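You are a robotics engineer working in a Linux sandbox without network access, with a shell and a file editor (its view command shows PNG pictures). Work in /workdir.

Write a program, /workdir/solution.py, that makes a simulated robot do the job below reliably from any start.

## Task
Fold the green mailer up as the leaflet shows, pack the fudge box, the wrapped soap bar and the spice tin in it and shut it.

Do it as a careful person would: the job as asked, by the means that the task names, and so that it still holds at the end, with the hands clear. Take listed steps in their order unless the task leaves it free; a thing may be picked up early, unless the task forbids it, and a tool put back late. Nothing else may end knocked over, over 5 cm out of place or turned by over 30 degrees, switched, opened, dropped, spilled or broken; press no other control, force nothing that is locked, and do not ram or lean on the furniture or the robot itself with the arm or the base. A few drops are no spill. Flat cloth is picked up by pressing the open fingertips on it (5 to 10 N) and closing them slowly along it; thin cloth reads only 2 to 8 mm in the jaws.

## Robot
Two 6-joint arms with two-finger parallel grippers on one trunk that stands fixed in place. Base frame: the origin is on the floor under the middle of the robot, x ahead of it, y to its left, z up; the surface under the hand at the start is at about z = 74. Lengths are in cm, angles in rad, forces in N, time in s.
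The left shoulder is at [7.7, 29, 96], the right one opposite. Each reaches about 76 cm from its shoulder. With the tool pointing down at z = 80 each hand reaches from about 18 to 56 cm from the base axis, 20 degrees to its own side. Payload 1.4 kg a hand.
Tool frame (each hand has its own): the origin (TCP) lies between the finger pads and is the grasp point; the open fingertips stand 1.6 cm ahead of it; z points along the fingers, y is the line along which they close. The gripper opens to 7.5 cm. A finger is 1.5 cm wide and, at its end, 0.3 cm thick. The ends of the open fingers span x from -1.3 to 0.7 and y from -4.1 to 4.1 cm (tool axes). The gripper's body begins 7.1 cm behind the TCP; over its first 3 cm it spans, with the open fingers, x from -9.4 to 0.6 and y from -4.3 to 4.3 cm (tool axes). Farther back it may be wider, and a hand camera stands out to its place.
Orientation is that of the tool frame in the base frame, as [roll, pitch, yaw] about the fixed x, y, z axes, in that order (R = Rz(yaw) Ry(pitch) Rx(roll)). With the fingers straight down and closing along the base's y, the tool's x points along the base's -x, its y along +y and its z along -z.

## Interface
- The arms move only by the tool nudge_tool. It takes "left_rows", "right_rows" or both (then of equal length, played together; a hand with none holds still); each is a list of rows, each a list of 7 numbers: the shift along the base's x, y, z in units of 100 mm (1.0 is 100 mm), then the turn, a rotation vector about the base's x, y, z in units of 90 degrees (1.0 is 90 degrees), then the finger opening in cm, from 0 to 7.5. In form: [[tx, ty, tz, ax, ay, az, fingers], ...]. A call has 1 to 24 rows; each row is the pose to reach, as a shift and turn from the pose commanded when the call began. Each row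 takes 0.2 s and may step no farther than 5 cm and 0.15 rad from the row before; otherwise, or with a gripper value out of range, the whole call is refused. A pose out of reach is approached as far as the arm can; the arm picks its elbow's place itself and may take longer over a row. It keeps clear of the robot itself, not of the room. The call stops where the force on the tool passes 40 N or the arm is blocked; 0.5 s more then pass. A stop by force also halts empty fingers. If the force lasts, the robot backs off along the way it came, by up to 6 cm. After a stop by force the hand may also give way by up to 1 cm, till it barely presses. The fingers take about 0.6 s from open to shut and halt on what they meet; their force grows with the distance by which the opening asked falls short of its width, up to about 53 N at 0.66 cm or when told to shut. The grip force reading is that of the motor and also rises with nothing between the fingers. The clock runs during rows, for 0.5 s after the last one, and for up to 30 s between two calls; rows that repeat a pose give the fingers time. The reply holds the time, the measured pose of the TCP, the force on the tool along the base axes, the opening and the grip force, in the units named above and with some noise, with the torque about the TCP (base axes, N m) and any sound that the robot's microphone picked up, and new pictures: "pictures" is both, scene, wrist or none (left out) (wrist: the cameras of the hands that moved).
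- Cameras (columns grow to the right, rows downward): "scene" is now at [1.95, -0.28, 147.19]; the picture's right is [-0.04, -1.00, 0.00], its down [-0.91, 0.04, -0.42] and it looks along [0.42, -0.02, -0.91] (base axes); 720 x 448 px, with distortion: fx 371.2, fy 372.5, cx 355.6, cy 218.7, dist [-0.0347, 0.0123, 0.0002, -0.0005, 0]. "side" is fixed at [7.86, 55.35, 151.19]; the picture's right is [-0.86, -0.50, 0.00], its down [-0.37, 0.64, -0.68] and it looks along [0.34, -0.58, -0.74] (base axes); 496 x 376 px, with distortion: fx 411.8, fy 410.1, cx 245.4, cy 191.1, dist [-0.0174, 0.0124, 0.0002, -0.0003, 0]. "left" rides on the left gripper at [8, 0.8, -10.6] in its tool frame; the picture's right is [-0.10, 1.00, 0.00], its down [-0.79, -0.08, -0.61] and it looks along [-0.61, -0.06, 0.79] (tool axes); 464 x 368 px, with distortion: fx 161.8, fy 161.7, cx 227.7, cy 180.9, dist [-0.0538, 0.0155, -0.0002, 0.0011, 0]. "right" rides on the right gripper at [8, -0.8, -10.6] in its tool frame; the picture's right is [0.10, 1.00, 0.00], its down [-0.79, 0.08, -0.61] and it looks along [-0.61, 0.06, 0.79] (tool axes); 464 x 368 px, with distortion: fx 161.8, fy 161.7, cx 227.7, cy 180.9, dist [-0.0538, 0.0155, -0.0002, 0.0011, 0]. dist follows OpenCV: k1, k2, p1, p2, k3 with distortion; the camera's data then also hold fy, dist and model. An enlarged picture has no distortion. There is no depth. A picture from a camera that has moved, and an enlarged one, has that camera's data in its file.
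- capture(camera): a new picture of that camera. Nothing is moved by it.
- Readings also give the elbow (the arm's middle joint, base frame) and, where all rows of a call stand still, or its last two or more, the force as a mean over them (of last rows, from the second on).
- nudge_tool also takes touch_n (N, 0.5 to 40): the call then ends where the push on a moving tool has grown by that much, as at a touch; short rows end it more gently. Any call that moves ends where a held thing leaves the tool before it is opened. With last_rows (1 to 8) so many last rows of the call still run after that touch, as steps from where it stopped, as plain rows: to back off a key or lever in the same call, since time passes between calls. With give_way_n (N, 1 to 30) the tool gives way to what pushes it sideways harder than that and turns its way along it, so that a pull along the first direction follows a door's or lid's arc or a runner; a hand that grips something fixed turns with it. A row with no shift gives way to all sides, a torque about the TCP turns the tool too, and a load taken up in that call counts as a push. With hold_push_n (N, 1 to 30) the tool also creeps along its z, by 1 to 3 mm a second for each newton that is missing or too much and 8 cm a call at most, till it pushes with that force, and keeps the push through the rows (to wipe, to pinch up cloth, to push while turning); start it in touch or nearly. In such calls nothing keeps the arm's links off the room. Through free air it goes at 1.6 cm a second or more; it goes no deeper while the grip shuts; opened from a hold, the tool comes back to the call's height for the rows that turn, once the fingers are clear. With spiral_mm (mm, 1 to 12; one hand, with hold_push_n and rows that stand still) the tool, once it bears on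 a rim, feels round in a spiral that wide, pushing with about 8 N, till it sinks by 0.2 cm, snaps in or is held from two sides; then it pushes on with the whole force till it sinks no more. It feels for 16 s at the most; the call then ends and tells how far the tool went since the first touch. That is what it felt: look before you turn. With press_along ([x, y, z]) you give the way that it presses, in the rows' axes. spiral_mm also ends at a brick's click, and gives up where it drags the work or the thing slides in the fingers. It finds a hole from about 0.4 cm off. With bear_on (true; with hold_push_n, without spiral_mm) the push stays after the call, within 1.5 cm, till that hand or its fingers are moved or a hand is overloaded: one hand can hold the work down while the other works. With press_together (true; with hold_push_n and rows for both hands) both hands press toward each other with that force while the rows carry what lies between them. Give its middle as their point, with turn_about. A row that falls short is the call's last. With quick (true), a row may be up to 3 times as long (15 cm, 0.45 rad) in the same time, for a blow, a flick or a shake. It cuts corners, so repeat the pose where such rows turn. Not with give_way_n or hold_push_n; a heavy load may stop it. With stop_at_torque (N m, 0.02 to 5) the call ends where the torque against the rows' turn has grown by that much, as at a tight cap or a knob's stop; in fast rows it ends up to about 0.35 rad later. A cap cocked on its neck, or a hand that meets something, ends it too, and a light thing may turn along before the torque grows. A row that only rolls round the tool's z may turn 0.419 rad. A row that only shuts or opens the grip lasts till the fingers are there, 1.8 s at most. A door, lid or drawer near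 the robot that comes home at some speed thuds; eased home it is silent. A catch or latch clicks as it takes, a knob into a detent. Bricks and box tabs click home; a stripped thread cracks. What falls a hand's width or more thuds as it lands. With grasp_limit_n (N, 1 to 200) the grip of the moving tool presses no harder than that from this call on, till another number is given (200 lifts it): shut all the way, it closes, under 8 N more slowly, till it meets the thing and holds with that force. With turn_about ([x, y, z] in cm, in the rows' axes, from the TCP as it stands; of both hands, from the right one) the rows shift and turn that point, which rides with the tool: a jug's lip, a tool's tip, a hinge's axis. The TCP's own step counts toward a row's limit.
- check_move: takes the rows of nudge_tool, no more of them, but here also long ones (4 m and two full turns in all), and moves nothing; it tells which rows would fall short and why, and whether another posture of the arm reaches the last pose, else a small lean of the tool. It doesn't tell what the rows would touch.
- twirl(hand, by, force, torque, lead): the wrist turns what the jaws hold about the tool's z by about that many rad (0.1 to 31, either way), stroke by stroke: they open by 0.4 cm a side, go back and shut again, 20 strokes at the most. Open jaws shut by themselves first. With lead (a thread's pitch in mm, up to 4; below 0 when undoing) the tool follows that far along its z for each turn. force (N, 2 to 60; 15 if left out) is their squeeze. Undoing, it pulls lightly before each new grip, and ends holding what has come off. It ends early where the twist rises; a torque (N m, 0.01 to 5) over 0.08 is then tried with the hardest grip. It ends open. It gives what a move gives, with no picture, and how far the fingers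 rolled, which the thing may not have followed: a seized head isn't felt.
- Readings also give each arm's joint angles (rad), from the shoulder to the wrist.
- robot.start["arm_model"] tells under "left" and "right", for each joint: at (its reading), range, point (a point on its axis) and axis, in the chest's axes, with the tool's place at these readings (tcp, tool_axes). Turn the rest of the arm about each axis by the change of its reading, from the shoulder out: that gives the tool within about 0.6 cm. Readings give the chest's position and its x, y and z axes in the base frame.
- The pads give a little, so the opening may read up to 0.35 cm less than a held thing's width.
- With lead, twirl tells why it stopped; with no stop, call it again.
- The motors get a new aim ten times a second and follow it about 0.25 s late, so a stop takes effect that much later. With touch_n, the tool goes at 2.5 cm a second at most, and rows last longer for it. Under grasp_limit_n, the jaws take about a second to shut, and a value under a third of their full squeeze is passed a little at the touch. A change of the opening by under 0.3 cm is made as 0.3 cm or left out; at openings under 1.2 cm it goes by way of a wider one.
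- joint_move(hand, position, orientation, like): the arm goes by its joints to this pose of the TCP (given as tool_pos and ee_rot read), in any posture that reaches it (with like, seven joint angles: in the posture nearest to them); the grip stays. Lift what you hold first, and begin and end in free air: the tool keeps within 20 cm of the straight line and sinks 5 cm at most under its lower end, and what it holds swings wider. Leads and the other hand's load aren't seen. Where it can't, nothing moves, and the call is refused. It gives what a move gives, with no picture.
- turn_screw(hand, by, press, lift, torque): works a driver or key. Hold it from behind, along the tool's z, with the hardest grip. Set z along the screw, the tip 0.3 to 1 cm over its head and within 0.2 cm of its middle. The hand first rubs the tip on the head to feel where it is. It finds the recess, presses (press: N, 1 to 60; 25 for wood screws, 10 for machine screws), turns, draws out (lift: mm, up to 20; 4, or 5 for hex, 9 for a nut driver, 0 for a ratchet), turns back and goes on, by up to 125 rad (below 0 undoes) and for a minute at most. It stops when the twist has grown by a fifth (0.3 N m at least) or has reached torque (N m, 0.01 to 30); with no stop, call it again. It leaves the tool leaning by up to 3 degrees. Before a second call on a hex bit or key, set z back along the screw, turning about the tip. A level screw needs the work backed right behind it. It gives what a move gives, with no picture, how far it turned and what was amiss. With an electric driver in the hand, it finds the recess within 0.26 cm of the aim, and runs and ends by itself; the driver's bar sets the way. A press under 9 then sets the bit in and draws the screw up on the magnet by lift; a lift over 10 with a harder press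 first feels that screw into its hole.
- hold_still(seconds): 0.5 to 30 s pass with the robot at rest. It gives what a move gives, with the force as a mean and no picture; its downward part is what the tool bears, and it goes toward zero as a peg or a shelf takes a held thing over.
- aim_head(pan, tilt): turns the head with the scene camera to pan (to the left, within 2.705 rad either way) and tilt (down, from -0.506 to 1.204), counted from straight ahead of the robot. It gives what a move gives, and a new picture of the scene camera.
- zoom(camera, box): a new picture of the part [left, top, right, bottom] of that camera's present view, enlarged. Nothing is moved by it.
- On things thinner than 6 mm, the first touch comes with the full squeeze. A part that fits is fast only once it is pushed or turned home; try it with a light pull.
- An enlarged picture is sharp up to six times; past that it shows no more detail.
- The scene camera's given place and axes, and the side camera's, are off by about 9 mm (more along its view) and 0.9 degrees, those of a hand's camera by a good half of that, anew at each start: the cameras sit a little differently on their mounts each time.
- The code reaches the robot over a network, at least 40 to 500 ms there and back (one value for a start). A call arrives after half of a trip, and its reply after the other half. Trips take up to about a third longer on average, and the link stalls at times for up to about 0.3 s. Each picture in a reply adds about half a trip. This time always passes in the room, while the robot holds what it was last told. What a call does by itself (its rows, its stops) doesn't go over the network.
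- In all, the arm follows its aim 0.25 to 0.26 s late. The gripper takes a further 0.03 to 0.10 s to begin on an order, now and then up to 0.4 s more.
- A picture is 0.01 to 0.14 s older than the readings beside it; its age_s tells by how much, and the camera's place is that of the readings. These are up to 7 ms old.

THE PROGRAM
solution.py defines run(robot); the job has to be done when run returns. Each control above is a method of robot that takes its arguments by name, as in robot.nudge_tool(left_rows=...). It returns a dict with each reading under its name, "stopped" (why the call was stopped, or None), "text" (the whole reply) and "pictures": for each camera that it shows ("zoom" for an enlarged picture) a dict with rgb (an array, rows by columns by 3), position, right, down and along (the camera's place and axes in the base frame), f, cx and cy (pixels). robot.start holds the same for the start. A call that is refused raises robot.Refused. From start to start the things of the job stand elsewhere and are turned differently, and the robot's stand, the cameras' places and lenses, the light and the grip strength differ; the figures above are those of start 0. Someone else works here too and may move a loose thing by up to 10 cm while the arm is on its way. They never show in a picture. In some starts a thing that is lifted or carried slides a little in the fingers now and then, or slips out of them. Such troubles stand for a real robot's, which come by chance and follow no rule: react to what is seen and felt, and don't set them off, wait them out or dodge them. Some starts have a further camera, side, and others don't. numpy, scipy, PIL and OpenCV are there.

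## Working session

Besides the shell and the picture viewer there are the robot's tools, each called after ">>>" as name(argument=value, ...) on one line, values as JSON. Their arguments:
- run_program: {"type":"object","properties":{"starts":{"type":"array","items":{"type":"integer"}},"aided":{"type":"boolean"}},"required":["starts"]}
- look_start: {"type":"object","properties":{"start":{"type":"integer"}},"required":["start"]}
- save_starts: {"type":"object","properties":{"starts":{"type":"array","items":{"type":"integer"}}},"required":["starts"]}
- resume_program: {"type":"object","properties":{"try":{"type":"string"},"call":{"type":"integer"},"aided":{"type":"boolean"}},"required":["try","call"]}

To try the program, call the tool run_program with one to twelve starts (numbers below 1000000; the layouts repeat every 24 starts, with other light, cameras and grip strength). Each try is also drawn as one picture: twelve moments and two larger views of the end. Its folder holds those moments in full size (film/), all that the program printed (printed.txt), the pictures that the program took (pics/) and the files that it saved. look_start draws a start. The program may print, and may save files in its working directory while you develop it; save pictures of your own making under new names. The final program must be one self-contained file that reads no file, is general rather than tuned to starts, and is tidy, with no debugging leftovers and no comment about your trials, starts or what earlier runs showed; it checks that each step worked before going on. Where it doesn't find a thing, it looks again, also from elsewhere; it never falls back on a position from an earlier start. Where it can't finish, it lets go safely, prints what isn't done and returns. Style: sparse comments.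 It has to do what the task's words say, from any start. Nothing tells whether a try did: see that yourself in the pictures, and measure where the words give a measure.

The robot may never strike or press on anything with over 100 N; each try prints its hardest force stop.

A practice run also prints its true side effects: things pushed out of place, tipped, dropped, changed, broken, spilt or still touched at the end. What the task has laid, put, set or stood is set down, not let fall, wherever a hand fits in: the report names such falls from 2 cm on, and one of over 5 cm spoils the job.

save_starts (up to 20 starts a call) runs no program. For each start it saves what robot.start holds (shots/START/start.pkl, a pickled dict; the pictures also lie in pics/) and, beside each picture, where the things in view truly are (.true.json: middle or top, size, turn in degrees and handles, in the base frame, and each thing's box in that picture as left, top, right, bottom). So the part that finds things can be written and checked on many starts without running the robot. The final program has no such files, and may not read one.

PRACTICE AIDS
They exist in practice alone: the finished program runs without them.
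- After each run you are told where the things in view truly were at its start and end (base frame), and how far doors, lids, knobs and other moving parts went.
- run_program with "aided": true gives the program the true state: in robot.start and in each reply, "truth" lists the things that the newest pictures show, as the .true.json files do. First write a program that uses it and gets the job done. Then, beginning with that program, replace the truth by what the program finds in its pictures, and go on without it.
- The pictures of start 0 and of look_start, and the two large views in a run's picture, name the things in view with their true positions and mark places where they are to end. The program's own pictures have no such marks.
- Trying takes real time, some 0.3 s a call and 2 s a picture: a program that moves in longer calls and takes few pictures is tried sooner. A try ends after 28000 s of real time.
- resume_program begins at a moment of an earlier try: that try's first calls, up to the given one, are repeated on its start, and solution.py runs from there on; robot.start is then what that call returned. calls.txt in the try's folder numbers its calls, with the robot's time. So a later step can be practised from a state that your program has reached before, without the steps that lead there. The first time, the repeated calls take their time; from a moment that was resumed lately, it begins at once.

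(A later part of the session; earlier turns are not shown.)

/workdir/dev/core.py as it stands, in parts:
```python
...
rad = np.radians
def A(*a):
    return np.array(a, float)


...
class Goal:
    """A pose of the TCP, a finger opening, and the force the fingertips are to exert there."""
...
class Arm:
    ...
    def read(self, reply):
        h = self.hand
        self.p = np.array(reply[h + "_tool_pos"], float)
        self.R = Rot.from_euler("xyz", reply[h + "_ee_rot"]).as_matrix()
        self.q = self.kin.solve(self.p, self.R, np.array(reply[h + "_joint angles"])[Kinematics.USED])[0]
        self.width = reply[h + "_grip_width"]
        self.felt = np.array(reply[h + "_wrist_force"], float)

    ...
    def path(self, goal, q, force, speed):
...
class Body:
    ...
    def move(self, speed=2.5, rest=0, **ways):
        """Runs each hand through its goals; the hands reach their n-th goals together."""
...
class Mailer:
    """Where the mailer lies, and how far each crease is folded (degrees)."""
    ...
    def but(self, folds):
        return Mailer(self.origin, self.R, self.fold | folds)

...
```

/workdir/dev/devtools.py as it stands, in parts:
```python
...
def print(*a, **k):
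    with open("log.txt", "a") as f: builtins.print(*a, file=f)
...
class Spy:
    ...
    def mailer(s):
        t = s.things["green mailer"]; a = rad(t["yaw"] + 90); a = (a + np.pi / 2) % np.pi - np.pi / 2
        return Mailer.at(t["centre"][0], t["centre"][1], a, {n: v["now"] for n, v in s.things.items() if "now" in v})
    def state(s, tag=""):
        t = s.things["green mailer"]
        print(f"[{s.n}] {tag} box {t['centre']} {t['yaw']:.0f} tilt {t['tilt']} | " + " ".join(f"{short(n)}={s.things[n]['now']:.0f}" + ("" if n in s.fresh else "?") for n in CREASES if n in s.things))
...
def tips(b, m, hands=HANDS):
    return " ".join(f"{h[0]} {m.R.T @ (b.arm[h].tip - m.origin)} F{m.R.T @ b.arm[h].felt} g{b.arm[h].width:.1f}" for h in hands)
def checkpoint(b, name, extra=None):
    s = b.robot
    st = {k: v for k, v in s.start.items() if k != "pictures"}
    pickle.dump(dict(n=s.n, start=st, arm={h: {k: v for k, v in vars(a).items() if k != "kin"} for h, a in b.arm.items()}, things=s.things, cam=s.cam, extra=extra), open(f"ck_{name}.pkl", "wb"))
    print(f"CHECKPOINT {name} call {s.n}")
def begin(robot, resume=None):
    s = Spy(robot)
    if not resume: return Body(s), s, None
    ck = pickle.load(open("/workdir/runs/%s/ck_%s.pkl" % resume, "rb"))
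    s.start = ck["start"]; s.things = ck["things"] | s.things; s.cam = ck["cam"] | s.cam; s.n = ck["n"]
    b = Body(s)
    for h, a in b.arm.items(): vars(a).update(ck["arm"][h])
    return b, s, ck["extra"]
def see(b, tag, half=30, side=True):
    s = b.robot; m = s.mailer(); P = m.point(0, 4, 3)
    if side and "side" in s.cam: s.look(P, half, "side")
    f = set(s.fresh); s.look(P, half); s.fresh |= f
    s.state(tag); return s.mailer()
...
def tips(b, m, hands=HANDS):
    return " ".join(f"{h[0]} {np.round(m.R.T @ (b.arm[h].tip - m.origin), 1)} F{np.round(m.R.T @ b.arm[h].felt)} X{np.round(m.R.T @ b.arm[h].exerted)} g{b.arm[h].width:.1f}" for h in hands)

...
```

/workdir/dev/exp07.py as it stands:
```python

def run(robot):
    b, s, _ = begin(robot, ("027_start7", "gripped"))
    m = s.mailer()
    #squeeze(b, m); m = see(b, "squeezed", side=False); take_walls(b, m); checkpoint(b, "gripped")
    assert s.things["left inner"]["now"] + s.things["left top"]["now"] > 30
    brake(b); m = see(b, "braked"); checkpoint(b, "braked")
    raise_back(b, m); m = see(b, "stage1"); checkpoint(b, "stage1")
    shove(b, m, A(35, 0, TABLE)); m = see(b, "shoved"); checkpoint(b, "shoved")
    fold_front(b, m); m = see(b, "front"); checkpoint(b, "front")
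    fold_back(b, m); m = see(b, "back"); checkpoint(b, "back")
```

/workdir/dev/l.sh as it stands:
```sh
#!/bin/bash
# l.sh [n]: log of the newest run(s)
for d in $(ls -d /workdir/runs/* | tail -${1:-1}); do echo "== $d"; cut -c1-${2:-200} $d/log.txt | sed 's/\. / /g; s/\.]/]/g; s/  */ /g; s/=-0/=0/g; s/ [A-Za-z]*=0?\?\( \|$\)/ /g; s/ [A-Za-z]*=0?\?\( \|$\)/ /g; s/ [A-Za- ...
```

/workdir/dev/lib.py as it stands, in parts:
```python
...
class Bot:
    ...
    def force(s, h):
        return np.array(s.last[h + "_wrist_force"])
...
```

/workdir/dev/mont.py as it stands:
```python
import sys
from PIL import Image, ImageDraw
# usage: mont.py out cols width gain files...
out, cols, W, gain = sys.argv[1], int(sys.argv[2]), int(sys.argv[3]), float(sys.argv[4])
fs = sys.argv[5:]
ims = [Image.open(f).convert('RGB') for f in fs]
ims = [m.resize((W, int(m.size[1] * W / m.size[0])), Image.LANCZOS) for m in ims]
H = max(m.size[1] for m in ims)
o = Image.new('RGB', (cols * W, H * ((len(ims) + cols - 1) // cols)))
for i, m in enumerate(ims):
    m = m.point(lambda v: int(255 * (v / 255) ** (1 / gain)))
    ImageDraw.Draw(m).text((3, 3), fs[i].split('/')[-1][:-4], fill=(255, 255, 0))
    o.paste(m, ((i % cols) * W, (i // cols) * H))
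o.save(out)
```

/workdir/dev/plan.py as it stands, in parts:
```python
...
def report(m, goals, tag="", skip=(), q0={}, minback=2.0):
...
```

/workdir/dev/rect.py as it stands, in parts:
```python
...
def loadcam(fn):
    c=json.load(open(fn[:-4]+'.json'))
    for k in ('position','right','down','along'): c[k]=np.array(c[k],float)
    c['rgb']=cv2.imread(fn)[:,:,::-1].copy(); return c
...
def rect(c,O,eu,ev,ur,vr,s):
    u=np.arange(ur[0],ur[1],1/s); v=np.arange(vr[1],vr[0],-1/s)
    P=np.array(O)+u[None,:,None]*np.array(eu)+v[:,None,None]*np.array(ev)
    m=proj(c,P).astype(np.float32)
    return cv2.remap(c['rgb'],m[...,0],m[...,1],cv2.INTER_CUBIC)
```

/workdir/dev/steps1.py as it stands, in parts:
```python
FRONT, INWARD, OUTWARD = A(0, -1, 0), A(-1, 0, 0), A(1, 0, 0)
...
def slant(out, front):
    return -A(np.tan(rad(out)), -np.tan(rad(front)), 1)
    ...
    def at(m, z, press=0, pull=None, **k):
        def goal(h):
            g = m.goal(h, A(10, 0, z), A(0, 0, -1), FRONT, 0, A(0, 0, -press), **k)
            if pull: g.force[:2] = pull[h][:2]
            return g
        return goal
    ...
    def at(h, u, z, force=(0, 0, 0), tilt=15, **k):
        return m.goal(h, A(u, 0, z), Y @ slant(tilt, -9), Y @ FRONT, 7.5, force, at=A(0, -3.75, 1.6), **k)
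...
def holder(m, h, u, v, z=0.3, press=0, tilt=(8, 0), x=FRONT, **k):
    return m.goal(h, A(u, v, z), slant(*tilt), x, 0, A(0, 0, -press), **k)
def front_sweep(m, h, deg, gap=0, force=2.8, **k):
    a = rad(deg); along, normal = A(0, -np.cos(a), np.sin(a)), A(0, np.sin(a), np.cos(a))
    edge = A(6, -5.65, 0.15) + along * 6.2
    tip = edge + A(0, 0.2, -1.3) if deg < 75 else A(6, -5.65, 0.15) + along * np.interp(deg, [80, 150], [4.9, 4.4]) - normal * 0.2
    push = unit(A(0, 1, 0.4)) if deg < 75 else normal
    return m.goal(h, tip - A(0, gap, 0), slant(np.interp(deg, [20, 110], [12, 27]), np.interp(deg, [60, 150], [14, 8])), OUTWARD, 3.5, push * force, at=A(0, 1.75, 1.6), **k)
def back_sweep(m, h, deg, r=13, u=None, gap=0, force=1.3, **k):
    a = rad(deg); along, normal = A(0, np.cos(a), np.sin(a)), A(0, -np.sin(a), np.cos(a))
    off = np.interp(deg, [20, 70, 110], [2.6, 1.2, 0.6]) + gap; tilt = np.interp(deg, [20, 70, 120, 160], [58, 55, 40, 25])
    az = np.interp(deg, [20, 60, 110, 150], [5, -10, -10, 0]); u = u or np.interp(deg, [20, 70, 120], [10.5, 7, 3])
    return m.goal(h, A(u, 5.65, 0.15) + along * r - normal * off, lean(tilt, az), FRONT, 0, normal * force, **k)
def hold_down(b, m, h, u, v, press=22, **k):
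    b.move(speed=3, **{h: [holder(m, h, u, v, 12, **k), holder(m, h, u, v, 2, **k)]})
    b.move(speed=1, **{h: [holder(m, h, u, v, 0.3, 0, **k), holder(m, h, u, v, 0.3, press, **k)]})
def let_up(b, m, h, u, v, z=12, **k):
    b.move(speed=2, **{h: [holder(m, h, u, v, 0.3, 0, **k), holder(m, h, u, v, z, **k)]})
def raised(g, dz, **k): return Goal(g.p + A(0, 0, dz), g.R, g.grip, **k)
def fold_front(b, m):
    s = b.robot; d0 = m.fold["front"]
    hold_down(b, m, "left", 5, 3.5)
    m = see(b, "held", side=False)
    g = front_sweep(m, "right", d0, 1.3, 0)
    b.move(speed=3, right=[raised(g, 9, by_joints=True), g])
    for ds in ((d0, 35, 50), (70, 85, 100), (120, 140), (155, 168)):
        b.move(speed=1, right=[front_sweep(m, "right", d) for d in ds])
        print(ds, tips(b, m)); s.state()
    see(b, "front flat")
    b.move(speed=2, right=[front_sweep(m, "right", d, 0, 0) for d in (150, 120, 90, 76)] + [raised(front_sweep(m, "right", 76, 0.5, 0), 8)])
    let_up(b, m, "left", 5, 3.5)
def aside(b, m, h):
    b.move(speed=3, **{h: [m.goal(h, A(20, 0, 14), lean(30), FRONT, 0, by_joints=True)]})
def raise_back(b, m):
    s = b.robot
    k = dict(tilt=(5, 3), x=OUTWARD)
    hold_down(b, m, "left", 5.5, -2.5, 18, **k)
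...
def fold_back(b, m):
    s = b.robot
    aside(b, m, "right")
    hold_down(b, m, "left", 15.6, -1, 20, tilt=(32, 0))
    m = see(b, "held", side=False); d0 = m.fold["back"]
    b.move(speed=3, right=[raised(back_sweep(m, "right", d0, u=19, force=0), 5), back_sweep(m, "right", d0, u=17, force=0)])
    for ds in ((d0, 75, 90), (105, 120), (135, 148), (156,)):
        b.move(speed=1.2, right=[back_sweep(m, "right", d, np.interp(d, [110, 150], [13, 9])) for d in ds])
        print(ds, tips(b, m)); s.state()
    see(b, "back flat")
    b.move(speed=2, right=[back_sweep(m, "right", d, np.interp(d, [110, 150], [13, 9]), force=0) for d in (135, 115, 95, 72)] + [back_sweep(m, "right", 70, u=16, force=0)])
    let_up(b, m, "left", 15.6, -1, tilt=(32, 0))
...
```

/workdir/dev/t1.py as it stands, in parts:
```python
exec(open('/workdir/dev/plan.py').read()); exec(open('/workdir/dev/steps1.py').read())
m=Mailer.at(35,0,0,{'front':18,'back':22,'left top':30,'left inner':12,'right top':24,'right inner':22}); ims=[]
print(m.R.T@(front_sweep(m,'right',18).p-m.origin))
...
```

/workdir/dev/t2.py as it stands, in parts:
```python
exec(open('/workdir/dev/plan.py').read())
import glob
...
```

```bash
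cd /workdir && dev/l.sh
```

```text
== /workdir/runs/028_start7
l [-17.3 0.5 2.5] F[-1 -7 3] X[ 1 3 -6] g0.2 r [17.4 0.4 2.7] F[ 1 -7 4] X[-1 3 -7] g0.2
[24] box [33.9, -0.3, 78.7] -90 tilt 47 | back=43 lid=4 LO=-5 LT=4 LI=63 RO=-5 RT=2 RI=68 
l [-17.7 -2.2 2 ] F[1 3 3] X[ 1 -0 -4] g0.2 r [17.5 -2.1 2.2] F[-0 4 3] X[-0 -1 -4] g0.2
[27] nose box [31.2, -0.2, 79.4] -90 tilt 41 | front=19 back=15 LO=-18 LT=4 LI=57 RO=-19 RT=2 RI=62 
[32] braked box [30.3, -0.3, 76.0] -90 tilt 16 | front=7 back=15 lid=1 LO=-2 LT=2 LI=38 RO=-3 RT=1 RI=42 
CHECKPOINT braked call 32
[36] held box [30.0, -0.3, 74.1] -90 tilt 0 | front=7 back=15 lid=1? LT=2 LI=38 RT=1 RI=42 
(14.7,) l [-5.7 -2.4 0.3] F[-0 -1 23] X[ 0 0 -19] g0.0 r [10.9 18.6 0.6] F[ 5 2 -1] X[-2 1 1] g0.0
[38] box [30.0, -0.2, 74.1] -89 tilt 0 | front=7 back=15 LT=2 LI=38 RT=1? RI=42? RW=1
(35, 50) l [-5.8 -2.3 0.3] F[-0 -1 24] X[ 0 0 -18] g0.0 r [ 9.1 15 7.7] F[ 2 0 -3] X[-1 -0 3] g0.0
[39] box [30.4, 0.0, 74.2] -87 tilt 0 | front=7 back=36 lid=3 LT=2 LI=38 RT=1? RI=42? RW=41
(65, 80) l [-5.9 -2.3 0.4] F[ 1 -1 24] X[ 1 0 -19] g0.0 r [ 8.8 9.6 11 ] F[ 5 6 -2] X[-4 -2 3] g0.0
[40] box [30.6, 0.1, 74.3] -86 tilt 1 | front=7 back=70 lid=5 LO=1 LT=2 LI=38 RT=1? RI=42? RW=46
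(92, 102) l [-5.9 -2.2 0.3] F[ 0 -1 23] X[ 1 -0 -19] g0.0 r [ 7.9 6.2 12.4] F[3 7 0] X[-2 -5 1] g0.0
[41] box [30.6, 0.2, 74.1] -86 tilt 0 | front=7 back=95 lid=2 flap=-3 LT=2 LI=38 RT=1? RI=42? RW=23
[47] stage1 box [30.6, 0.2, 74.3] -86 tilt 0 | front=7 back=42 lid=1 flap=-3? LO=-1 LT=2 LI=38 RO=-2 RT=1 RI=42 RW=22?
CHECKPOINT stage1 call 47
[57] shoved box [35.3, 0.1, 74.3] -86 tilt 0 | front=6 back=40 flap=-3? LO=-1 LT=1? LI=38? RO=-2 RT=1 RI=41 RW=21?
CHECKPOINT shoved call 57
[60] held box [35.3, 0.1, 74.1] -86 tilt 0 | front=6 back=40 flap=-3? LT=1 LI=37 RO=-2? RT=1 RI=41 RW=21?
(6.5, 35, 50) l [-5.2 3.2 -0.1] F[-1 -0 24] X[ -0 0 -20] g0.0 r [ 5.3 -6.1 4.9] F[-1 0 -2] X[0 0 1] g3.5
[62] box [35.3, 0.1, 74.1] -86 tilt 0 | front=4 back=40 flap=-3? LT=1 LI=37 RT=1? RI=41? RW=21?
(70, 85, 100) l [-5.2 3.2 -0.1] F[-1 0 24] X[ -0 0 -20] g0.0 r [ 5.6 -1.3 6.1] F[ 2 -2 1] X[ 0 -0 1] g3.5
[63] box [35.3, 0.1, 74.1] -86 tilt 0 | front=4 back=40 flap=-3? LT=1 LI=37? RT=1 RI=41? RW=21?
(120, 140) l [-5.2 3.2 -0.1] F[-1 0 24] X[ -0 0 -20] g0.0 r [ 6.2 -0.1 3.4] F[ 1 -3 -0] X[ 0 0 -0] g3.5
[64] box [35.3, 0.1, 74.1] -86 tilt 0 | front=4 back=40 flap=-3? LT=1 LI=37? RT=1 RI=41 RW=21?
(155, 168) l [-5.2 3.2 -0.1] F[-0 -0 24] X[ -0 0 -20] g0.0 r [ 6.4 -0.2 1 ] F[ 1 -2 1] X[-0 1 -1] g3.5
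[65] box [35.3, 0.1, 74.1] -86 tilt 0 | front=4 back=40 flap=-3? LT=1 LI=37? RT=1 RI=41 RW=21?
[67] front flat box [35.3, 0.1, 74.1] -86 tilt 0 | front=4 back=40 flap=-3? LT=1 LI=37? RT=1 RI=41 RW=21?
[71] front box [35.3, 0.1, 74.3] -86 tilt 0 | front=4 back=40 flap=-1 LO=-1 LT=1 LI=37 RO=-2 RT=1? RI=41? RW=21?
CHECKPOINT front call 71
[75] held box [35.3, 0.1, 74.2] -86 tilt 0 | front=4 back=40 lid=1 flap=-1? LT=1 LI=37 RO=-2 RT=1 RI=41 RW=21?
 IK miss right 4.43 [ 53.7 -19 86.74] [-0.05 1.25 0.61 1.41 0.6 -0.19]
 IK miss right 2.57 [ 53.56 -17.01 81.74] [-0.01 1.4 0.5 1.38 0.59 -0.18]
(np.float64(39.64674152927854), 75, 90) l [-15.9 -1.6 -0.4] F[ 0 -1 18] X[ -1 1 -16] g0.0 r [ 5.4 6.5 12.6] F[1 5 0] X[ 1 -1 1] g0.0
[77] box [35.3, 0.1, 74.2] -86 tilt 0 | front=4 back=88 lid=4 flap=-1 LT=3 LI=37 LFE=1 LBE=-2 RO=-2? RT=1? RI=41? RW=22
(105, 120) l [-15.9 -1.6 -0.4] F[ 0 -0 19] X[ -1 1 -16] g0.0 r [ 3.1 -0.2 10.4] F[-0 4 0] X[ 1 -1 1] g0.0
[78] box [35.3, 0.1, 74.2] -86 tilt 0 | front=4 back=121 lid=5 flap=-1 LT=3 LI=37 LFE=1 LBE=-2 RO=-2? RT=1? RI=41? RW=22
(135, 148) l [-15.9 -1.6 -0.4] F[ 0 -0 19] X[ -1 1 -16] g0.0 r [ 2.5 -0.7 6.1] F[1 2 4] X[ 0 -2 -2] g0.0
[79] box [35.3, 0.1, 74.2] -86 tilt 0 | front=4 back=138 lid=9 flap=-1 LT=3 LI=37 LFE=1 LBE=-3 RO=-2? RT=1? RI=41? RBE=-3 RW=22
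(156,) l [-15.9 -1.6 -0.4] F[ 1 -1 19] X[ -1 1 -16] g0.0 r [ 2.2 -0.1 5.4] F[0 2 5] X[ 1 -3 -3] g0.0
[80] box [35.3, 0.1, 74.2] -86 tilt 0 | front=4 back=139 lid=8 flap=-1? LT=3 LI=37 LFE=1 LBE=-6 RO=-2? RT=1? RI=41? RBE=-6 RW=22
[82] back flat box [35.3, 0.1, 74.2] -86 tilt 0 | front=4 back=140 lid=7 flap=-1? LT=3 LI=37 LFE=1 LBE=-7 RO=-2? RT=1? RI=41? RBE=-7 RW=22
 IK miss right 1.13 [ 47.93 -16.35 86.87] [ 0.02 1.2 0.7 1.5 0.64 -0.27]
[86] back box [35.2, 0.1, 74.2] -86 tilt 0 | front=4 back=75 lid=1 flap=-1? LT=2 LI=37 LFE=1 LBE=-1 RO=-2 RT=1 RI=41 RBE=-1 RW=22
CHECKPOINT back call 86
```

```bash
cd /workdir
python3 - <<'E'
s=open('dev/steps1.py').read()
a=s.index('def front_sweep'); b=s.index('def back_sweep')
s=s[:a]+'''def front_sweep(m, h, deg, gap=0, force=1, **k):
    a = rad(deg); along, normal = A(0, -np.cos(a), np.sin(a)), A(0, np.sin(a), np.cos(a))
    edge = A(6, -5.65, 0.15) + along * 6.2
    tip = edge + A(0, 0.2, -np.interp(deg, [10, 45], [0.9, 1.6])) if deg < 75 else A(6, -5.65, 0.15) + along * np.interp(deg, [80, 150], [4.7, 4.4]) - normal * 0.2
    push = normal * np.interp(deg, [5, 20], [0, 2.8]) - along * np.interp(deg, [25, 65], [9, 0])
    return m.goal(h, tip - A(0, gap, 0), slant(np.interp(deg, [20, 110], [12, 27]), np.interp(deg, [60, 150], [14, 8])), OUTWARD, 3.5, push * force, at=A(0, 1.75, 1.6), **k)
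'''+s[b:]
a=s.index('def fold_front'); b=s.index('def aside')
s=s[:a]+'''def fold_front(b, m):
    s = b.robot
    hold_down(b, m, "left", 5, 3.5)
    m = see(b, "held", side=False); d0 = m.fold["front"]
    g = front_sweep(m, "right", d0, 1.3, 0)
    b.move(speed=3, right=[raised(g, 9, by_joints=True), g])
    for ds in ((d0,), (20, 35), (50, 70, 85, 100), (120, 135, 145)):
        gs = [front_sweep(m, "right", d) for d in ds]
        hs = [holder(m, "left", 5, 3.5, 0.3, 22) for g in gs]
        for g, k in zip(gs, hs): k.force[:2] = -0.4 * g.force[:2]
        b.move(speed=1, right=gs, left=hs)
        print(ds, tips(b, m)); s.state()
    see(b, "front flat")
    b.move(speed=2, right=[front_sweep(m, "right", d, 0, 0) for d in (120, 90, 76)] + [front_sweep(m, "right", 76, 1.5, 0), raised(front_sweep(m, "right", 76, 2, 0), 8)])
    aside(b, m, "right")
    let_up(b, m, "left", 5, 3.5)
'''+s[b:]
s=s.replace("((d0, 75, 90), (105, 120), (135, 148), (156,))","((d0, 75, 90), (105, 120), (135, 146))")
s=s.replace('[raised(back_sweep(m, "right", d0, u=19, force=0), 5), back_sweep(m, "right", d0, u=17, force=0)]','[raised(back_sweep(m, "right", d0 + 12, 10, u=19, gap=2, force=0), 5), back_sweep(m, "right", d0 + 12, 10, u=16, gap=2, force=0)]').replace("((d0, 75, 90)","((d0 + 5, 75, 90)")
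s+='''
def ear_sweep(m, h, wall, deg, force=1.0, d=3.8, gap=0, **k):
    s = 1 if wall == "back" else -1
    w = rad(m.fold[wall] + np.interp(deg, [0, 20, 60, 100, 140], [0, 10, 8, 0, -8]) * (force > 0)); e = rad(deg)
    up, inner = A(0, s * np.cos(w), np.sin(w)), A(0, -s * np.sin(w), np.cos(w))
    along, normal = OUTWARD * np.cos(e) + inner * np.sin(e), inner * np.cos(e) - OUTWARD * np.sin(e)
    tip = A(9.5, s * 5.65, 0.15) + up * 2.2 + along * d - normal * (0.6 + gap)
    if wall == "back":
        z, x = slant(np.interp(deg, [0, 90], [42, 33]), np.interp(deg, [10, 90], [0, 30])), FRONT
    else:
        a = rad(np.clip(deg, 30, 90))
        z, x = slant(np.interp(deg, [0, 90], [10, 25]), np.interp(deg, [0, 90], [10, 12])), A(-np.cos(a), -np.sin(a), 0)
    return m.goal(h, tip, z, x, 0, normal * force, **k)
def fold_ear(b, m, h, wall):
    s = b.robot
    g = ear_sweep(m, h, wall, 0, 0, gap=1.5)
    first = Goal(g.p - g.R[:, 2] * 8, g.R, 0, by_joints=True)
    b.move(speed=3, **{h: [first, g]})
    for ds in ((0, 20, 45), (70, 90), (115, 135, 148)):
        b.move(speed=1.2, **{h: [ear_sweep(m, h, wall, d) for d in ds]})
        print(wall, ds, tips(b, m, [h])); s.state()
    see(b, "ear flat", 18)
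    g = ear_sweep(m, h, wall, 70, 0)
    b.move(speed=2, **{h: [ear_sweep(m, h, wall, 120, 0), ear_sweep(m, h, wall, 95, 0), g, Goal(g.p - g.R[:, 2] * 8, g.R, 0)]})
'''
open('dev/steps1.py','w').write(s)
open('dev/exp07.py','w').write('''
def run(robot):
    b, s, _ = begin(robot, ("028_start7", "shoved"))
    m = s.mailer()
    fold_front(b, m); m = see(b, "front"); checkpoint(b, "front")
    assert m.fold["front"] > 50
    fold_back(b, m); m = see(b, "back"); checkpoint(b, "back")
    aside(b, m, "right")
    hold_down(b, m, "left", 4, -1.5, 18, tilt=(18, 5)); m = see(b, "held"); checkpoint(b, "held")
    fold_ear(b, m, "right", "back"); m = see(b, "ear", 18)
    fold_ear(b, m, "right", "front"); m = see(b, "ears", 18); checkpoint(b, "ears")
''')
E
cat > dev/t3.py <<'E'
exec(open('/workdir/dev/plan.py').read()); exec(open('/workdir/dev/steps1.py').read())
m=Mailer.at(35,0,0,{'front':75,'back':75,'left inner':40,'right inner':40,'right wing':22})
for wall in ('back','front'):
  for d in (0,20,45,70,90,115,140):
    k=m.but({f'right {wall} ear':d}); g={'left':holder(k,'left',4,-1.5,tilt=(18,5)),'right':ear_sweep(k,'right',wall,d,0)}
    report(k,g,f'{wall}{d}',minback=3)
  m=m.but({f'right {wall} ear':75})
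E
python3 dev/t3.py; cat dev/core.py dev/devtools.py dev/steps1.py dev/exp07.py > solution.py
```

```text
back0 | l ik0.0 j2:1.05 tab5.9 x22..42 left wing:0.2,lid:0.4 | r ik0.0 j4:0.81 tab5.2 x31..51 right back ear:0.5,right wing:1.8 | hands 17.4
back20 | l ik0.0 j2:1.05 tab5.9 x22..42 left wing:0.2,lid:0.4 | r ik0.0 j4:0.85 tab5.9 x29..50 right back ear:0.5,right wing:1.4 | hands 17.1
back45 | l ik0.0 j2:1.05 tab5.9 x22..42 left wing:0.2,lid:0.4 | r ik0.0 j2:0.92 tab6.5 x26..47 right back ear:0.7,right wing:0.7 | hands 15.9
back70 | l ik0.0 j2:1.05 tab5.9 x22..42 left wing:0.2,lid:0.4 | r ik0.0 j2:0.72 tab6.8 x23..44 right wing:0.2,right back ear:1.1 | hands 14.0
back90 | l ik0.0 j2:1.05 tab5.9 x22..42 left wing:0.2,lid:0.4 | r ik0.0 j2:0.59 tab6.8 x22..42 right wing:0.3,right back ear:1.5 | hands 12.1
back115 | l ik0.0 j2:1.05 tab5.9 x22..42 left wing:0.2,lid:0.4 | r ik0.0 j2:0.62 tab6.8 x22..43 right wing:-0.0,right back ear:1.9 | hands 10.5
back140 | l ik0.0 j2:1.05 tab5.9 x22..42 left wing:0.2,lid:0.4 | r ik0.0 j2:0.67 tab6.6 x23..43 right wing:-0.1,right back ear:1.3 | hands 9.0
front0 | l ik0.0 j2:1.05 tab5.9 x22..42 left wing:0.2,lid:0.4 | r ik0.0 j2:0.48 tab7.7 x19..36 right front ear:-0.0,right inner:3.2 | hands 13.3
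front20 | l ik0.0 j2:1.05 tab5.9 x22..42 left wing:0.2,lid:0.4 | r ik0.0 j2:0.51 tab7.6 x20..37 right front ear:0.1,right inner:2.9 | hands 13.7
front45 | l ik0.0 j2:1.05 tab5.9 x22..42 left wing:0.2,lid:0.4 | r ik0.0 j2:0.59 tab7.9 x20..40 right front ear:0.3,right inner:3.5 | hands 13.5
front70 | l ik0.0 j2:1.05 tab5.9 x22..42 left wing:0.2,lid:0.4 | r ik0.0 j2:0.68 tab8.4 x19..41 right front ear:0.7,right wing:1.1 | hands 12.2
front90 | l ik0.0 j2:1.05 tab5.9 x22..42 left wing:0.2,lid:0.4 | r ik0.0 j2:0.71 tab8.2 x19..40 right front ear:0.9,right wing:1.6 | hands 11.6
front115 | l ik0.0 j2:1.05 tab5.9 x22..42 left wing:0.2,lid:0.4 | r ik0.0 j2:0.74 tab8.2 x19..40 right front ear:0.8,right wing:1.5 | hands 10.0
front140 | l ik0.0 j2:1.05 tab5.9 x22..42 left wing:0.2,lid:0.4 | r ik0.0 j2:0.73 tab8.0 x18..39 right front ear:0.5,right wing:2.1 | hands 8.7
```

```bash
cd /workdir && sed -i 's/np.interp(deg, \[10, 90\], \[0, 30\])/np.interp(deg, [10, 90], [0, 36])/' dev/steps1.py && sed -i 's/4, -1.5, 18, tilt=(18, 5)/4, -2, 18, tilt=(16, 10)/' dev/exp07.py && cat dev/core.py dev/devtools.py dev/steps1.py dev/exp07.py > solution.py
```

```text
(no output)
```

>>> resume_program(try="028_start7", call=57, aided=true)

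```text
start 7: the program crashed; ended at 143 s after 15 calls; force stops 0; side effects: none; picture: runs/029_start7/film.png
truly, at the start (base frame, cm): green mailer middle [36.7, -3.3, 74.1], turned -53.0 degrees; fudge box middle [35.0, -34.4, 75.0], turned -104.0 degrees; green mailer inside top [37.0, -3.1, 74.3], turned -53.0 degrees; wrapped soap bar middle [49.4, -33.0, 75.0], turned -94.0 degrees; spice tin middle [44.8, 30.7, 75.0], turned -104.0 degrees; green mailer right front ear middle [37.0, -18.1, 74.1], turned to -0.0 degrees (shut 90.0, open 0.0); green mailer front wall middle [29.7, -8.5, 74.1], turned to 0.0 degrees (shut 90.0, open 0.0); green mailer right outer wall middle [44.4, -13.7, 74.1], turned to -0.0 degrees (shut 90.0, open 0.0); green mailer right wall top middle [46.4, -16.4, 74.1], turned to 0.0 degrees (shut 90.0, open 0.0); green mailer left outer wall middle [28.9, 7.0, 74.1], turned to -0.0 degrees (shut 90.0, open 0.0); green mailer left wall top middle [26.9, 9.7, 74.1], turned to 0.0 degrees (shut 90.0, open 0.0); green mailer right inner wall middle [48.4, -19.1, 74.1], turned to 0.0 degrees (shut 90.0, open 0.0); green mailer left front ear middle [22.6, 1.2, 74.1], turned to -0.0 degrees (shut 90.0, open 0.0); green mailer left inner wall middle [24.9, 12.4, 74.1], turned to 0.0 degrees (shut 90.0, open 0.0); green mailer left back ear middle [36.3, 11.4, 74.1], turned to 0.0 degrees (shut 90.0, open 0.0); green mailer back wall middle [43.6, 1.9, 74.1], turned to -0.0 degrees (shut 90.0, open 0.0)
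truly, at the end (base frame, cm): green mailer middle [35.4, 0.1, 74.3], turned -85.0 degrees; fudge box middle [35.0, -34.4, 75.0], turned -104.0 degrees; green mailer inside top [35.8, 0.2, 74.5], turned -85.0 degrees; wrapped soap bar middle [49.4, -33.0, 75.0], turned -94.0 degrees; spice tin middle [44.8, 30.7, 75.0], turned -104.0 degrees; green mailer back wall middle [43.3, 0.8, 76.3], turned to 39.7 degrees (shut 90.0, open 0.0); green mailer right inner wall middle [37.0, -18.7, 76.1], turned to 41.1 degrees (shut 90.0, open 0.0); green mailer lid middle [49.8, 1.4, 81.7], turned to 0.3 degrees (shut 90.0, open 0.0); green mailer left lid wing middle [48.9, 12.3, 81.8], turned to 0.3 degrees (shut 90.0, open 0.0); green mailer left back ear middle [42.2, 12.8, 76.1], turned to 0.1 degrees (shut 90.0, open 0.0); green mailer left outer wall middle [34.2, 13.0, 74.2], turned to -1.1 degrees (shut 90.0, open 0.0); green mailer right wall top middle [36.8, -16.1, 74.2], turned to 1.3 degrees (shut 90.0, open 0.0); green mailer right outer wall middle [36.5, -12.7, 74.2], turned to -1.9 degrees (shut 90.0, open 0.0); green mailer left wall top middle [33.9, 16.4, 74.2], turned to 1.3 degrees (shut 90.0, open 0.0); green mailer right back ear middle [44.3, -11.1, 76.2], turned to 0.2 degrees (shut 90.0, open 0.0); green mailer left inner wall middle [33.7, 19.1, 76.0], turned to 36.8 degrees (shut 90.0, open 0.0)
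truly, parts that move: green mailer right front ear turns from 90 (shut) to 0 (open) degrees: -0 at the start, -0 to 0.1 on the way, 0.1 at the end; green mailer front wall turns from 90 (shut) to 0 (open) degrees: 0 at the start, 0 to 6.7 on the way, 4.9 at the end; green mailer right outer wall turns from 90 (shut) to 0 (open) degrees: -0 at the start, -19.3 to 1.3 on the way, -1.9 at the end; green mailer right wall top turns from 90 (shut) to 0 (open) degrees: 0 at the start, 0 to 4.9 on the way, 1.3 at the end; green mailer left outer wall turns from 90 (shut) to 0 (open) degrees: -0 at the start, -18 to 2 on the way, -1.1 at the end; green mailer left wall top turns from 90 (shut) to 0 (open) degrees: 0 at the start, 0 to 4.9 on the way, 1.3 at the end; green mailer right inner wall turns from 90 (shut) to 0 (open) degrees: 0 at the start, 0 to 68.2 on the way, 41.1 at the end; green mailer left front ear turns from 90 (shut) to 0 (open) degrees: -0 at the start, -0 to 0.4 on the way, 0.4 at the end
Traceback (most recent call last):
  File "solution.py", line 590, in run
    assert m.fold["front"] > 50
           ^^^^^^^^^^^^^^^^^^^^
AssertionError
```

```bash
cd /workdir && dev/l.sh
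```

```text
== /workdir/runs/029_start7
[60] held box [35.3, 0.1, 74.1] -86 tilt 0 | front=6 back=40 flap=-3? LT=1 LI=37 RO=-2? RT=1 RI=41 RW=21?
(6.5,) l [-5.3 2.8 -0.2] F[-1 3 23] X[ -0 -3 -20] g0.0 r [ 6.5 -10.9 0.1] F[ 1 -13 2] X[-0 11 -2] g3.6
[62] box [35.3, 0.1, 74.1] -86 tilt 0 | front=3 back=40 flap=-3? LT=1 LI=37 RT=1? RI=41? RW=21?
(20, 35) l [-5.2 2.9 -0.2] F[-1 2 22] X[ -0 -2 -20] g0.0 r [ 5.6 -6.2 3.8] F[-0 -0 -1] X[-0 2 0] g3.5
[63] box [35.4, 0.1, 74.1] -85 tilt 0 | front=5 back=40 flap=-3? LT=1 LI=37 RT=1? RI=41? RW=21?
(50, 70, 85, 100) l [-5.2 3 -0.1] F[-2 1 24] X[ -0 -1 -20] g0.0 r [ 5.7 -1.6 5.8] F[ 1 -2 1] X[ 0 -0 1] g3.5
[64] box [35.4, 0.1, 74.1] -85 tilt 0 | front=5 back=40 flap=-3? LT=1 LI=37? RT=1 RI=41? RW=21?
(120, 135, 145) l [-5.2 3.2 -0.1] F[-2 1 24] X[ -0 -0 -20] g0.0 r [ 6.3 -0.2 2.9] F[ 1 -2 0] X[ 0 1 -0] g3.5
[65] box [35.4, 0.1, 74.1] -85 tilt 0 | front=5 back=40 flap=-3? LT=1 LI=37? RT=1 RI=41 RW=21?
[67] front flat box [35.4, 0.1, 74.1] -85 tilt 0 | front=5 back=40 flap=-3? LT=1 LI=37? RT=1 RI=41 RW=21?
[72] front box [35.4, 0.1, 74.3] -85 tilt 0 | front=5? back=40 flap=-1? LO=-1 LT=1 LI=37 RO=-2 RT=1 RI=41 RW=21?
CHECKPOINT front call 72
    assert m.fold["front"] > 50
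           ^^^^^^^^^^^^^^^^^^^^
AssertionError
```

```bash
cd /workdir && python3 - <<'E'
s=open('dev/steps1.py').read()
s=s.replace('''    return m.goal(h, tip - A(0, gap, 0), slant(np.interp(deg, [20, 110], [12, 27]), np.interp(deg, [60, 150], [14, 8])), OUTWARD, 3.5, push * force, at=A(0, 1.75, 1.6), **k)''','''    grip = np.interp(deg, [35, 85], [7.5, 3.5])
    return m.goal(h, tip - A(0, gap, 0), slant(np.interp(deg, [20, 110], [10, 27]), np.interp(deg, [60, 150], [18, 8])), OUTWARD, grip, push * force, at=A(0, grip / 2, 1.6), **k)''')
s=s.replace("for ds in ((d0,), (20, 35), (50, 70, 85, 100), (120, 135, 145)):","for ds in ((d0,), (14,), (22,), (35,), (50,), (70, 85, 100), (120, 135, 145)):")
s=s.replace('''    b.move(speed=3, right=[raised(g, 9, by_joints=True), g])
    for ds in ((d0,), (14''','''    b.move(speed=3, right=[raised(g, 9, by_joints=True), g]); print(tips(b, m)); s.state()
    for ds in ((d0,), (14''').replace("front_sweep(m, \"right\", d0, 1.3, 0)","front_sweep(m, \"right\", d0, 1.8, 0)")
open('dev/steps1.py','w').write(s)
E
cat dev/core.py dev/devtools.py dev/steps1.py dev/exp07.py > solution.py
```

```text
(no output)
```

>>> resume_program(try="028_start7", call=57, aided=true)

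```text
start 7: the program crashed; ended at 146 s after 18 calls; force stops 0; side effects: none; picture: runs/030_start7/film.png
truly, at the start (base frame, cm): green mailer middle [36.7, -3.3, 74.1], turned -53.0 degrees; fudge box middle [35.0, -34.4, 75.0], turned -104.0 degrees; green mailer inside top [37.0, -3.1, 74.3], turned -53.0 degrees; wrapped soap bar middle [49.4, -33.0, 75.0], turned -94.0 degrees; spice tin middle [44.8, 30.7, 75.0], turned -104.0 degrees; green mailer right front ear middle [37.0, -18.1, 74.1], turned to -0.0 degrees (shut 90.0, open 0.0); green mailer front wall middle [29.7, -8.5, 74.1], turned to 0.0 degrees (shut 90.0, open 0.0); green mailer right outer wall middle [44.4, -13.7, 74.1], turned to -0.0 degrees (shut 90.0, open 0.0); green mailer right wall top middle [46.4, -16.4, 74.1], turned to 0.0 degrees (shut 90.0, open 0.0); green mailer left outer wall middle [28.9, 7.0, 74.1], turned to -0.0 degrees (shut 90.0, open 0.0); green mailer left wall top middle [26.9, 9.7, 74.1], turned to 0.0 degrees (shut 90.0, open 0.0); green mailer right inner wall middle [48.4, -19.1, 74.1], turned to 0.0 degrees (shut 90.0, open 0.0); green mailer left front ear middle [22.6, 1.2, 74.1], turned to -0.0 degrees (shut 90.0, open 0.0); green mailer left inner wall middle [24.9, 12.4, 74.1], turned to 0.0 degrees (shut 90.0, open 0.0); green mailer left back ear middle [36.3, 11.4, 74.1], turned to 0.0 degrees (shut 90.0, open 0.0); green mailer back wall middle [43.6, 1.9, 74.1], turned to -0.0 degrees (shut 90.0, open 0.0)
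truly, at the end (base frame, cm): green mailer middle [35.6, 0.0, 74.3], turned -83.0 degrees; fudge box middle [35.0, -34.4, 75.0], turned -104.0 degrees; green mailer inside top [36.0, 0.1, 74.5], turned -83.0 degrees; wrapped soap bar middle [49.4, -33.0, 75.0], turned -94.0 degrees; spice tin middle [44.8, 30.7, 75.0], turned -104.0 degrees; green mailer back wall middle [43.6, 1.0, 76.3], turned to 39.5 degrees (shut 90.0, open 0.0); green mailer right inner wall middle [37.8, -18.7, 76.1], turned to 41.0 degrees (shut 90.0, open 0.0); green mailer left lid wing middle [48.9, 12.6, 81.7], turned to 0.3 degrees (shut 90.0, open 0.0); green mailer lid middle [50.1, 1.7, 81.7], turned to 0.3 degrees (shut 90.0, open 0.0); green mailer left back ear middle [42.1, 12.9, 76.1], turned to 0.1 degrees (shut 90.0, open 0.0); green mailer left outer wall middle [34.1, 12.9, 74.2], turned to -1.1 degrees (shut 90.0, open 0.0); green mailer right wall top middle [37.5, -16.1, 74.2], turned to 1.3 degrees (shut 90.0, open 0.0); green mailer right outer wall middle [37.1, -12.8, 74.2], turned to -1.9 degrees (shut 90.0, open 0.0); green mailer left wall top middle [33.8, 16.2, 74.2], turned to 1.3 degrees (shut 90.0, open 0.0); green mailer left inner wall middle [33.4, 18.9, 76.0], turned to 36.8 degrees (shut 90.0, open 0.0); green mailer right back ear middle [44.8, -11.0, 76.2], turned to 0.2 degrees (shut 90.0, open 0.0)
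truly, parts that move: green mailer right front ear turns from 90 (shut) to 0 (open) degrees: -0 at the start, -0 to 0.1 on the way, 0.1 at the end; green mailer front wall turns from 90 (shut) to 0 (open) degrees: 0 at the start, 0 to 6.5 on the way, 5.2 at the end; green mailer right outer wall turns from 90 (shut) to 0 (open) degrees: -0 at the start, -1.9 to -0 on the way, -1.9 at the end; green mailer right wall top turns from 90 (shut) to 0 (open) degrees: 0 at the start, 0 to 1.3 on the way, 1.3 at the end; green mailer left outer wall turns from 90 (shut) to 0 (open) degrees: -0 at the start, -1.1 to -0 on the way, -1.1 at the end; green mailer left wall top turns from 90 (shut) to 0 (open) degrees: 0 at the start, 0 to 1.4 on the way, 1.3 at the end; green mailer right inner wall turns from 90 (shut) to 0 (open) degrees: 0 at the start, 0 to 41.1 on the way, 41 at the end; green mailer left front ear turns from 90 (shut) to 0 (open) degrees: -0 at the start, -0 to 0.4 on the way, 0.4 at the end
Traceback (most recent call last):
  File "solution.py", line 591, in run
    assert m.fold["front"] > 50
           ^^^^^^^^^^^^^^^^^^^^
AssertionError
```

```bash
cd /workdir && dev/l.sh
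```

```text
== /workdir/runs/030_start7
[60] held box [35.3, 0.1, 74.1] -86 tilt 0 | front=6 back=40 flap=-3? LT=1 LI=37 RO=-2? RT=1 RI=41 RW=21?
l [-5.3 3.3 -0.1] F[-0 -0 23] X[ 0 0 -20] g0.0 r [ 6.9 -10.1 0.8] F[-0 1 0] X[-1 -1 2] g7.5
[61] box [35.3, 0.1, 74.1] -86 tilt 0 | front=6 back=40 flap=-3? LT=1 LI=37 RT=1? RI=41? RW=21?
(6.5,) l [-5.3 2.9 -0.2] F[-1 3 23] X[ -0 -3 -20] g0.0 r [ 6.3 -9 0.8] F[ 1 -12 1] X[ 0 11 -2] g7.5
[62] box [35.3, 0.1, 74.1] -86 tilt 0 | front=6 back=40 flap=-3? LT=1 LI=37 RT=1? RI=41? RW=21?
(14,) l [-5.4 2.8 -0.2] F[-0 3 23] X[ -0 -3 -20] g0.0 r [ 6.2 -9 0.9] F[-1 -9 -6] X[1 9 6] g7.5
[63] box [35.3, 0.1, 74.1] -86 tilt 0 | front=6 back=40 flap=-3? LT=1 LI=37 RT=1? RI=41? RW=21?
(22,) l [-5.4 2.8 -0.2] F[-0 3 24] X[ -0 -3 -20] g0.0 r [ 6.2 -9 0.9] F[ -1 -9 -10] X[ 2 7 12] g7.5
[64] box [35.3, 0.1, 74.1] -86 tilt 0 | front=6 back=40 flap=-3? LT=1 LI=37 RT=1? RI=41? RW=21?
(35,) l [-5.3 3.1 -0.2] F[-1 3 23] X[ -0 -2 -20] g0.0 r [ 6 -4.8 4.3] F[-2 0 -1] X[-1 2 1] g7.5
[65] box [35.7, 0.0, 74.1] -83 tilt 0 | front=5 back=40 flap=-3? LT=1 LI=37 RT=1 RI=41? RW=21?
(50,) l [-5.3 3.1 -0.2] F[-1 2 24] X[ -0 -1 -20] g0.0 r [ 5.2 -4.2 5.5] F[-2 1 -0] X[ 1 -0 1] g6.3
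[66] box [35.7, 0.0, 74.1] -83 tilt 0 | front=5 back=40 flap=-3? LT=1 LI=37 RT=1? RI=41? RW=21?
(70, 85, 100) l [-5.3 3.2 -0.2] F[-0 1 24] X[ -0 -1 -20] g0.0 r [ 5.4 -1.4 6 ] F[ 1 -2 0] X[ 1 -1 2] g3.5
[67] box [35.7, 0.0, 74.1] -83 tilt 0 | front=5 back=40 flap=-3? LT=1 LI=37? RT=1 RI=41? RW=21?
(120, 135, 145) l [-5.2 3.4 -0.1] F[-1 0 23] X[ -0 -1 -20] g0.0 r [ 6.3 -0 2.9] F[ 0 -2 0] X[-0 0 -0] g3.5
[68] box [35.7, 0.0, 74.1] -83 tilt 0 | front=5 back=40 flap=-3? LT=1 LI=37? RT=1 RI=41 RW=21?
[70] front flat box [35.7, 0.0, 74.1] -83 tilt 0 | front=5 back=40 flap=-3? LT=1 LI=37? RT=1 RI=41 RW=21?
[75] front box [35.6, 0.0, 74.3] -83 tilt 0 | front=5? back=40 flap=-1? LO=-1 LT=1 LI=37 RO=-2 RT=1 RI=41 RW=21?
CHECKPOINT front call 75
    assert m.fold["front"] > 50
           ^^^^^^^^^^^^^^^^^^^^
AssertionError
```

```bash
cd /workdir && ls runs/030_start7/pics; cat dev/rect.py; python3 dev/mont.py pics/m.png 2 640 1.5 runs/030_start7/film/0[3-4]*.png $(ls runs/030_start7/pics/*.png | sed -n '2,3p')
```

```text
079_zoom.json
079_zoom.png
082_zoom.json
082_zoom.png
093_zoom.json
093_zoom.png
094_zoom.json
094_zoom.png
099_zoom.json
099_zoom.png
100_zoom.json
100_zoom.png
import numpy as np, cv2, json
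def loadcam(fn):
    c=json.load(open(fn[:-4]+'.json'))
    for k in ('position','right','down','along'): c[k]=np.array(c[k],float)
    c['rgb']=cv2.imread(fn)[:,:,::-1].copy(); return c
def proj(c,P):
    d=P-c['position']; z=d@c['along']; x=d@c['right']/z; y=d@c['down']/z
    if c.get('dist') is not None:
        k1,k2,p1,p2,k3=c['dist']; r=x*x+y*y; s=1+k1*r+k2*r*r+k3*r**3
        x,y=x*s+2*p1*x*y+p2*(r+2*x*x), y*s+p1*(r+2*y*y)+2*p2*x*y
    return np.stack([c['cx']+c['f']*x,c['cy']+c.get('fy',c['f'])*y],-1)
def rect(c,O,eu,ev,ur,vr,s):
    u=np.arange(ur[0],ur[1],1/s); v=np.arange(vr[1],vr[0],-1/s)
    P=np.array(O)+u[None,:,None]*np.array(eu)+v[:,None,None]*np.array(ev)
    m=proj(c,P).astype(np.float32)
    return cv2.remap(c['rgb'],m[...,0],m[...,1],cv2.INTER_CUBIC)
```

View /workdir/pics/m.png

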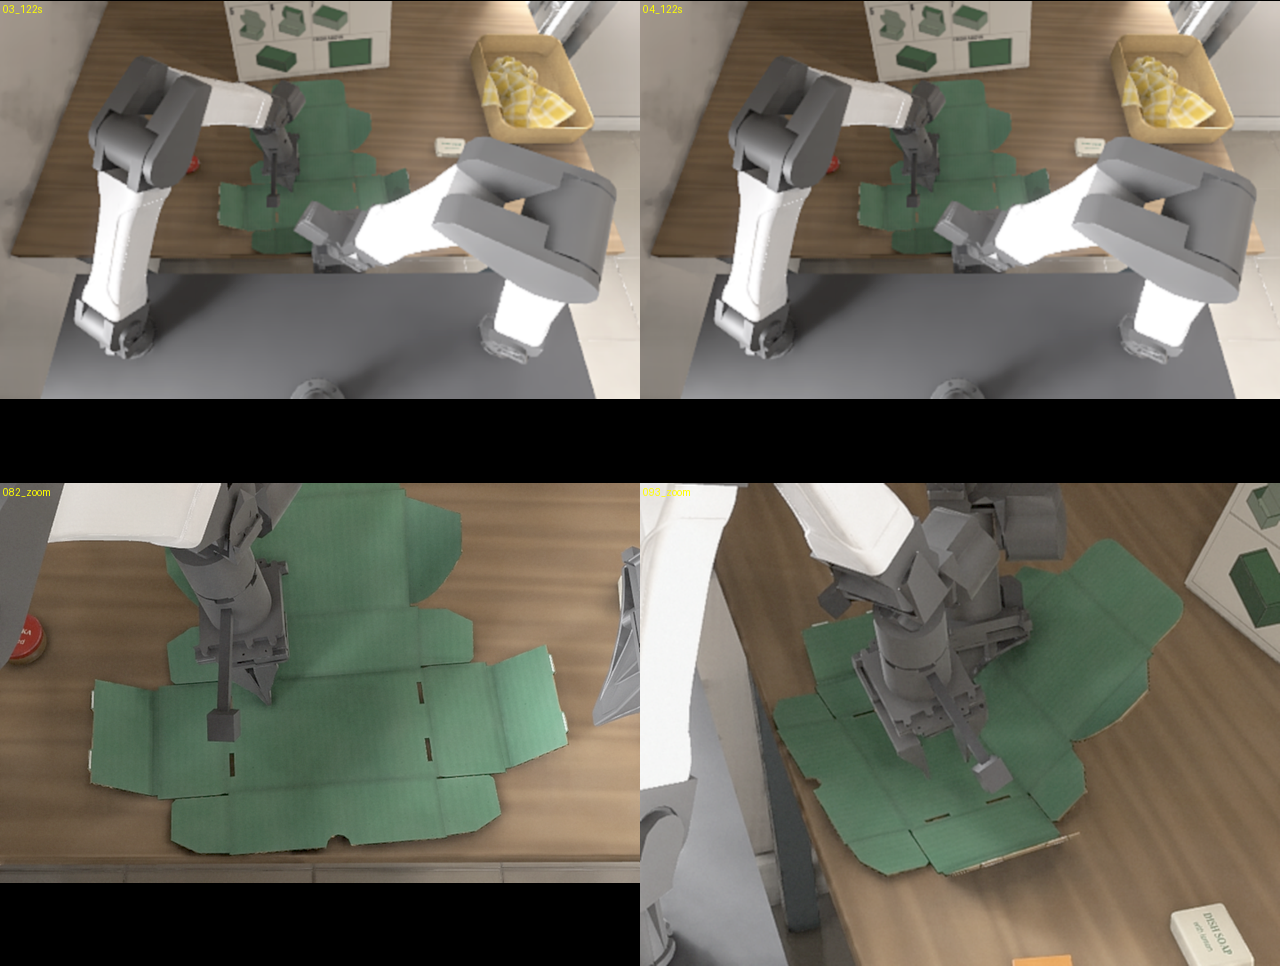

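```bash
cd /workdir && cat > dev/t4.py <<'E'
import sys; sys.path.insert(0,'dev')
from rect import *
ims=[]
for n in range(24):
    c=loadcam(f'shots/{n}/pics/000_scene.png'); T=json.load(open(f'shots/{n}/pics/000_scene.true.json'))['things']
    t=[t for t in T if t['name']=='green mailer'][0]
    s=3.2
    im=rect(c,(0,0,74),(0,-1,0),(1,0,0),(-50,50),(5,75),s).copy()
    im=(255*(im/255.)**0.65).astype(np.uint8)
    for x in range(10,75,10):
        cv2.line(im,(0,int((75-x)*s)),(12,int((75-x)*s)),(255,255,0)); cv2.line(im,(int(47*s),int((75-x)*s)),(int(53*s),int((75-x)*s)),(255,255,0))
    cv2.putText(im,f"{n}: {t['centre'][0]} {t['yaw']:.0f}",(15,14),0,0.5,(255,255,0),1)
    ims.append(im)
o=np.vstack([np.hstack(ims[i:i+4]) for i in range(0,24,4)])
cv2.imwrite('pics/m.png',o[:,:,::-1])
E
python3 dev/t4.py
```

```text
(no output)
```

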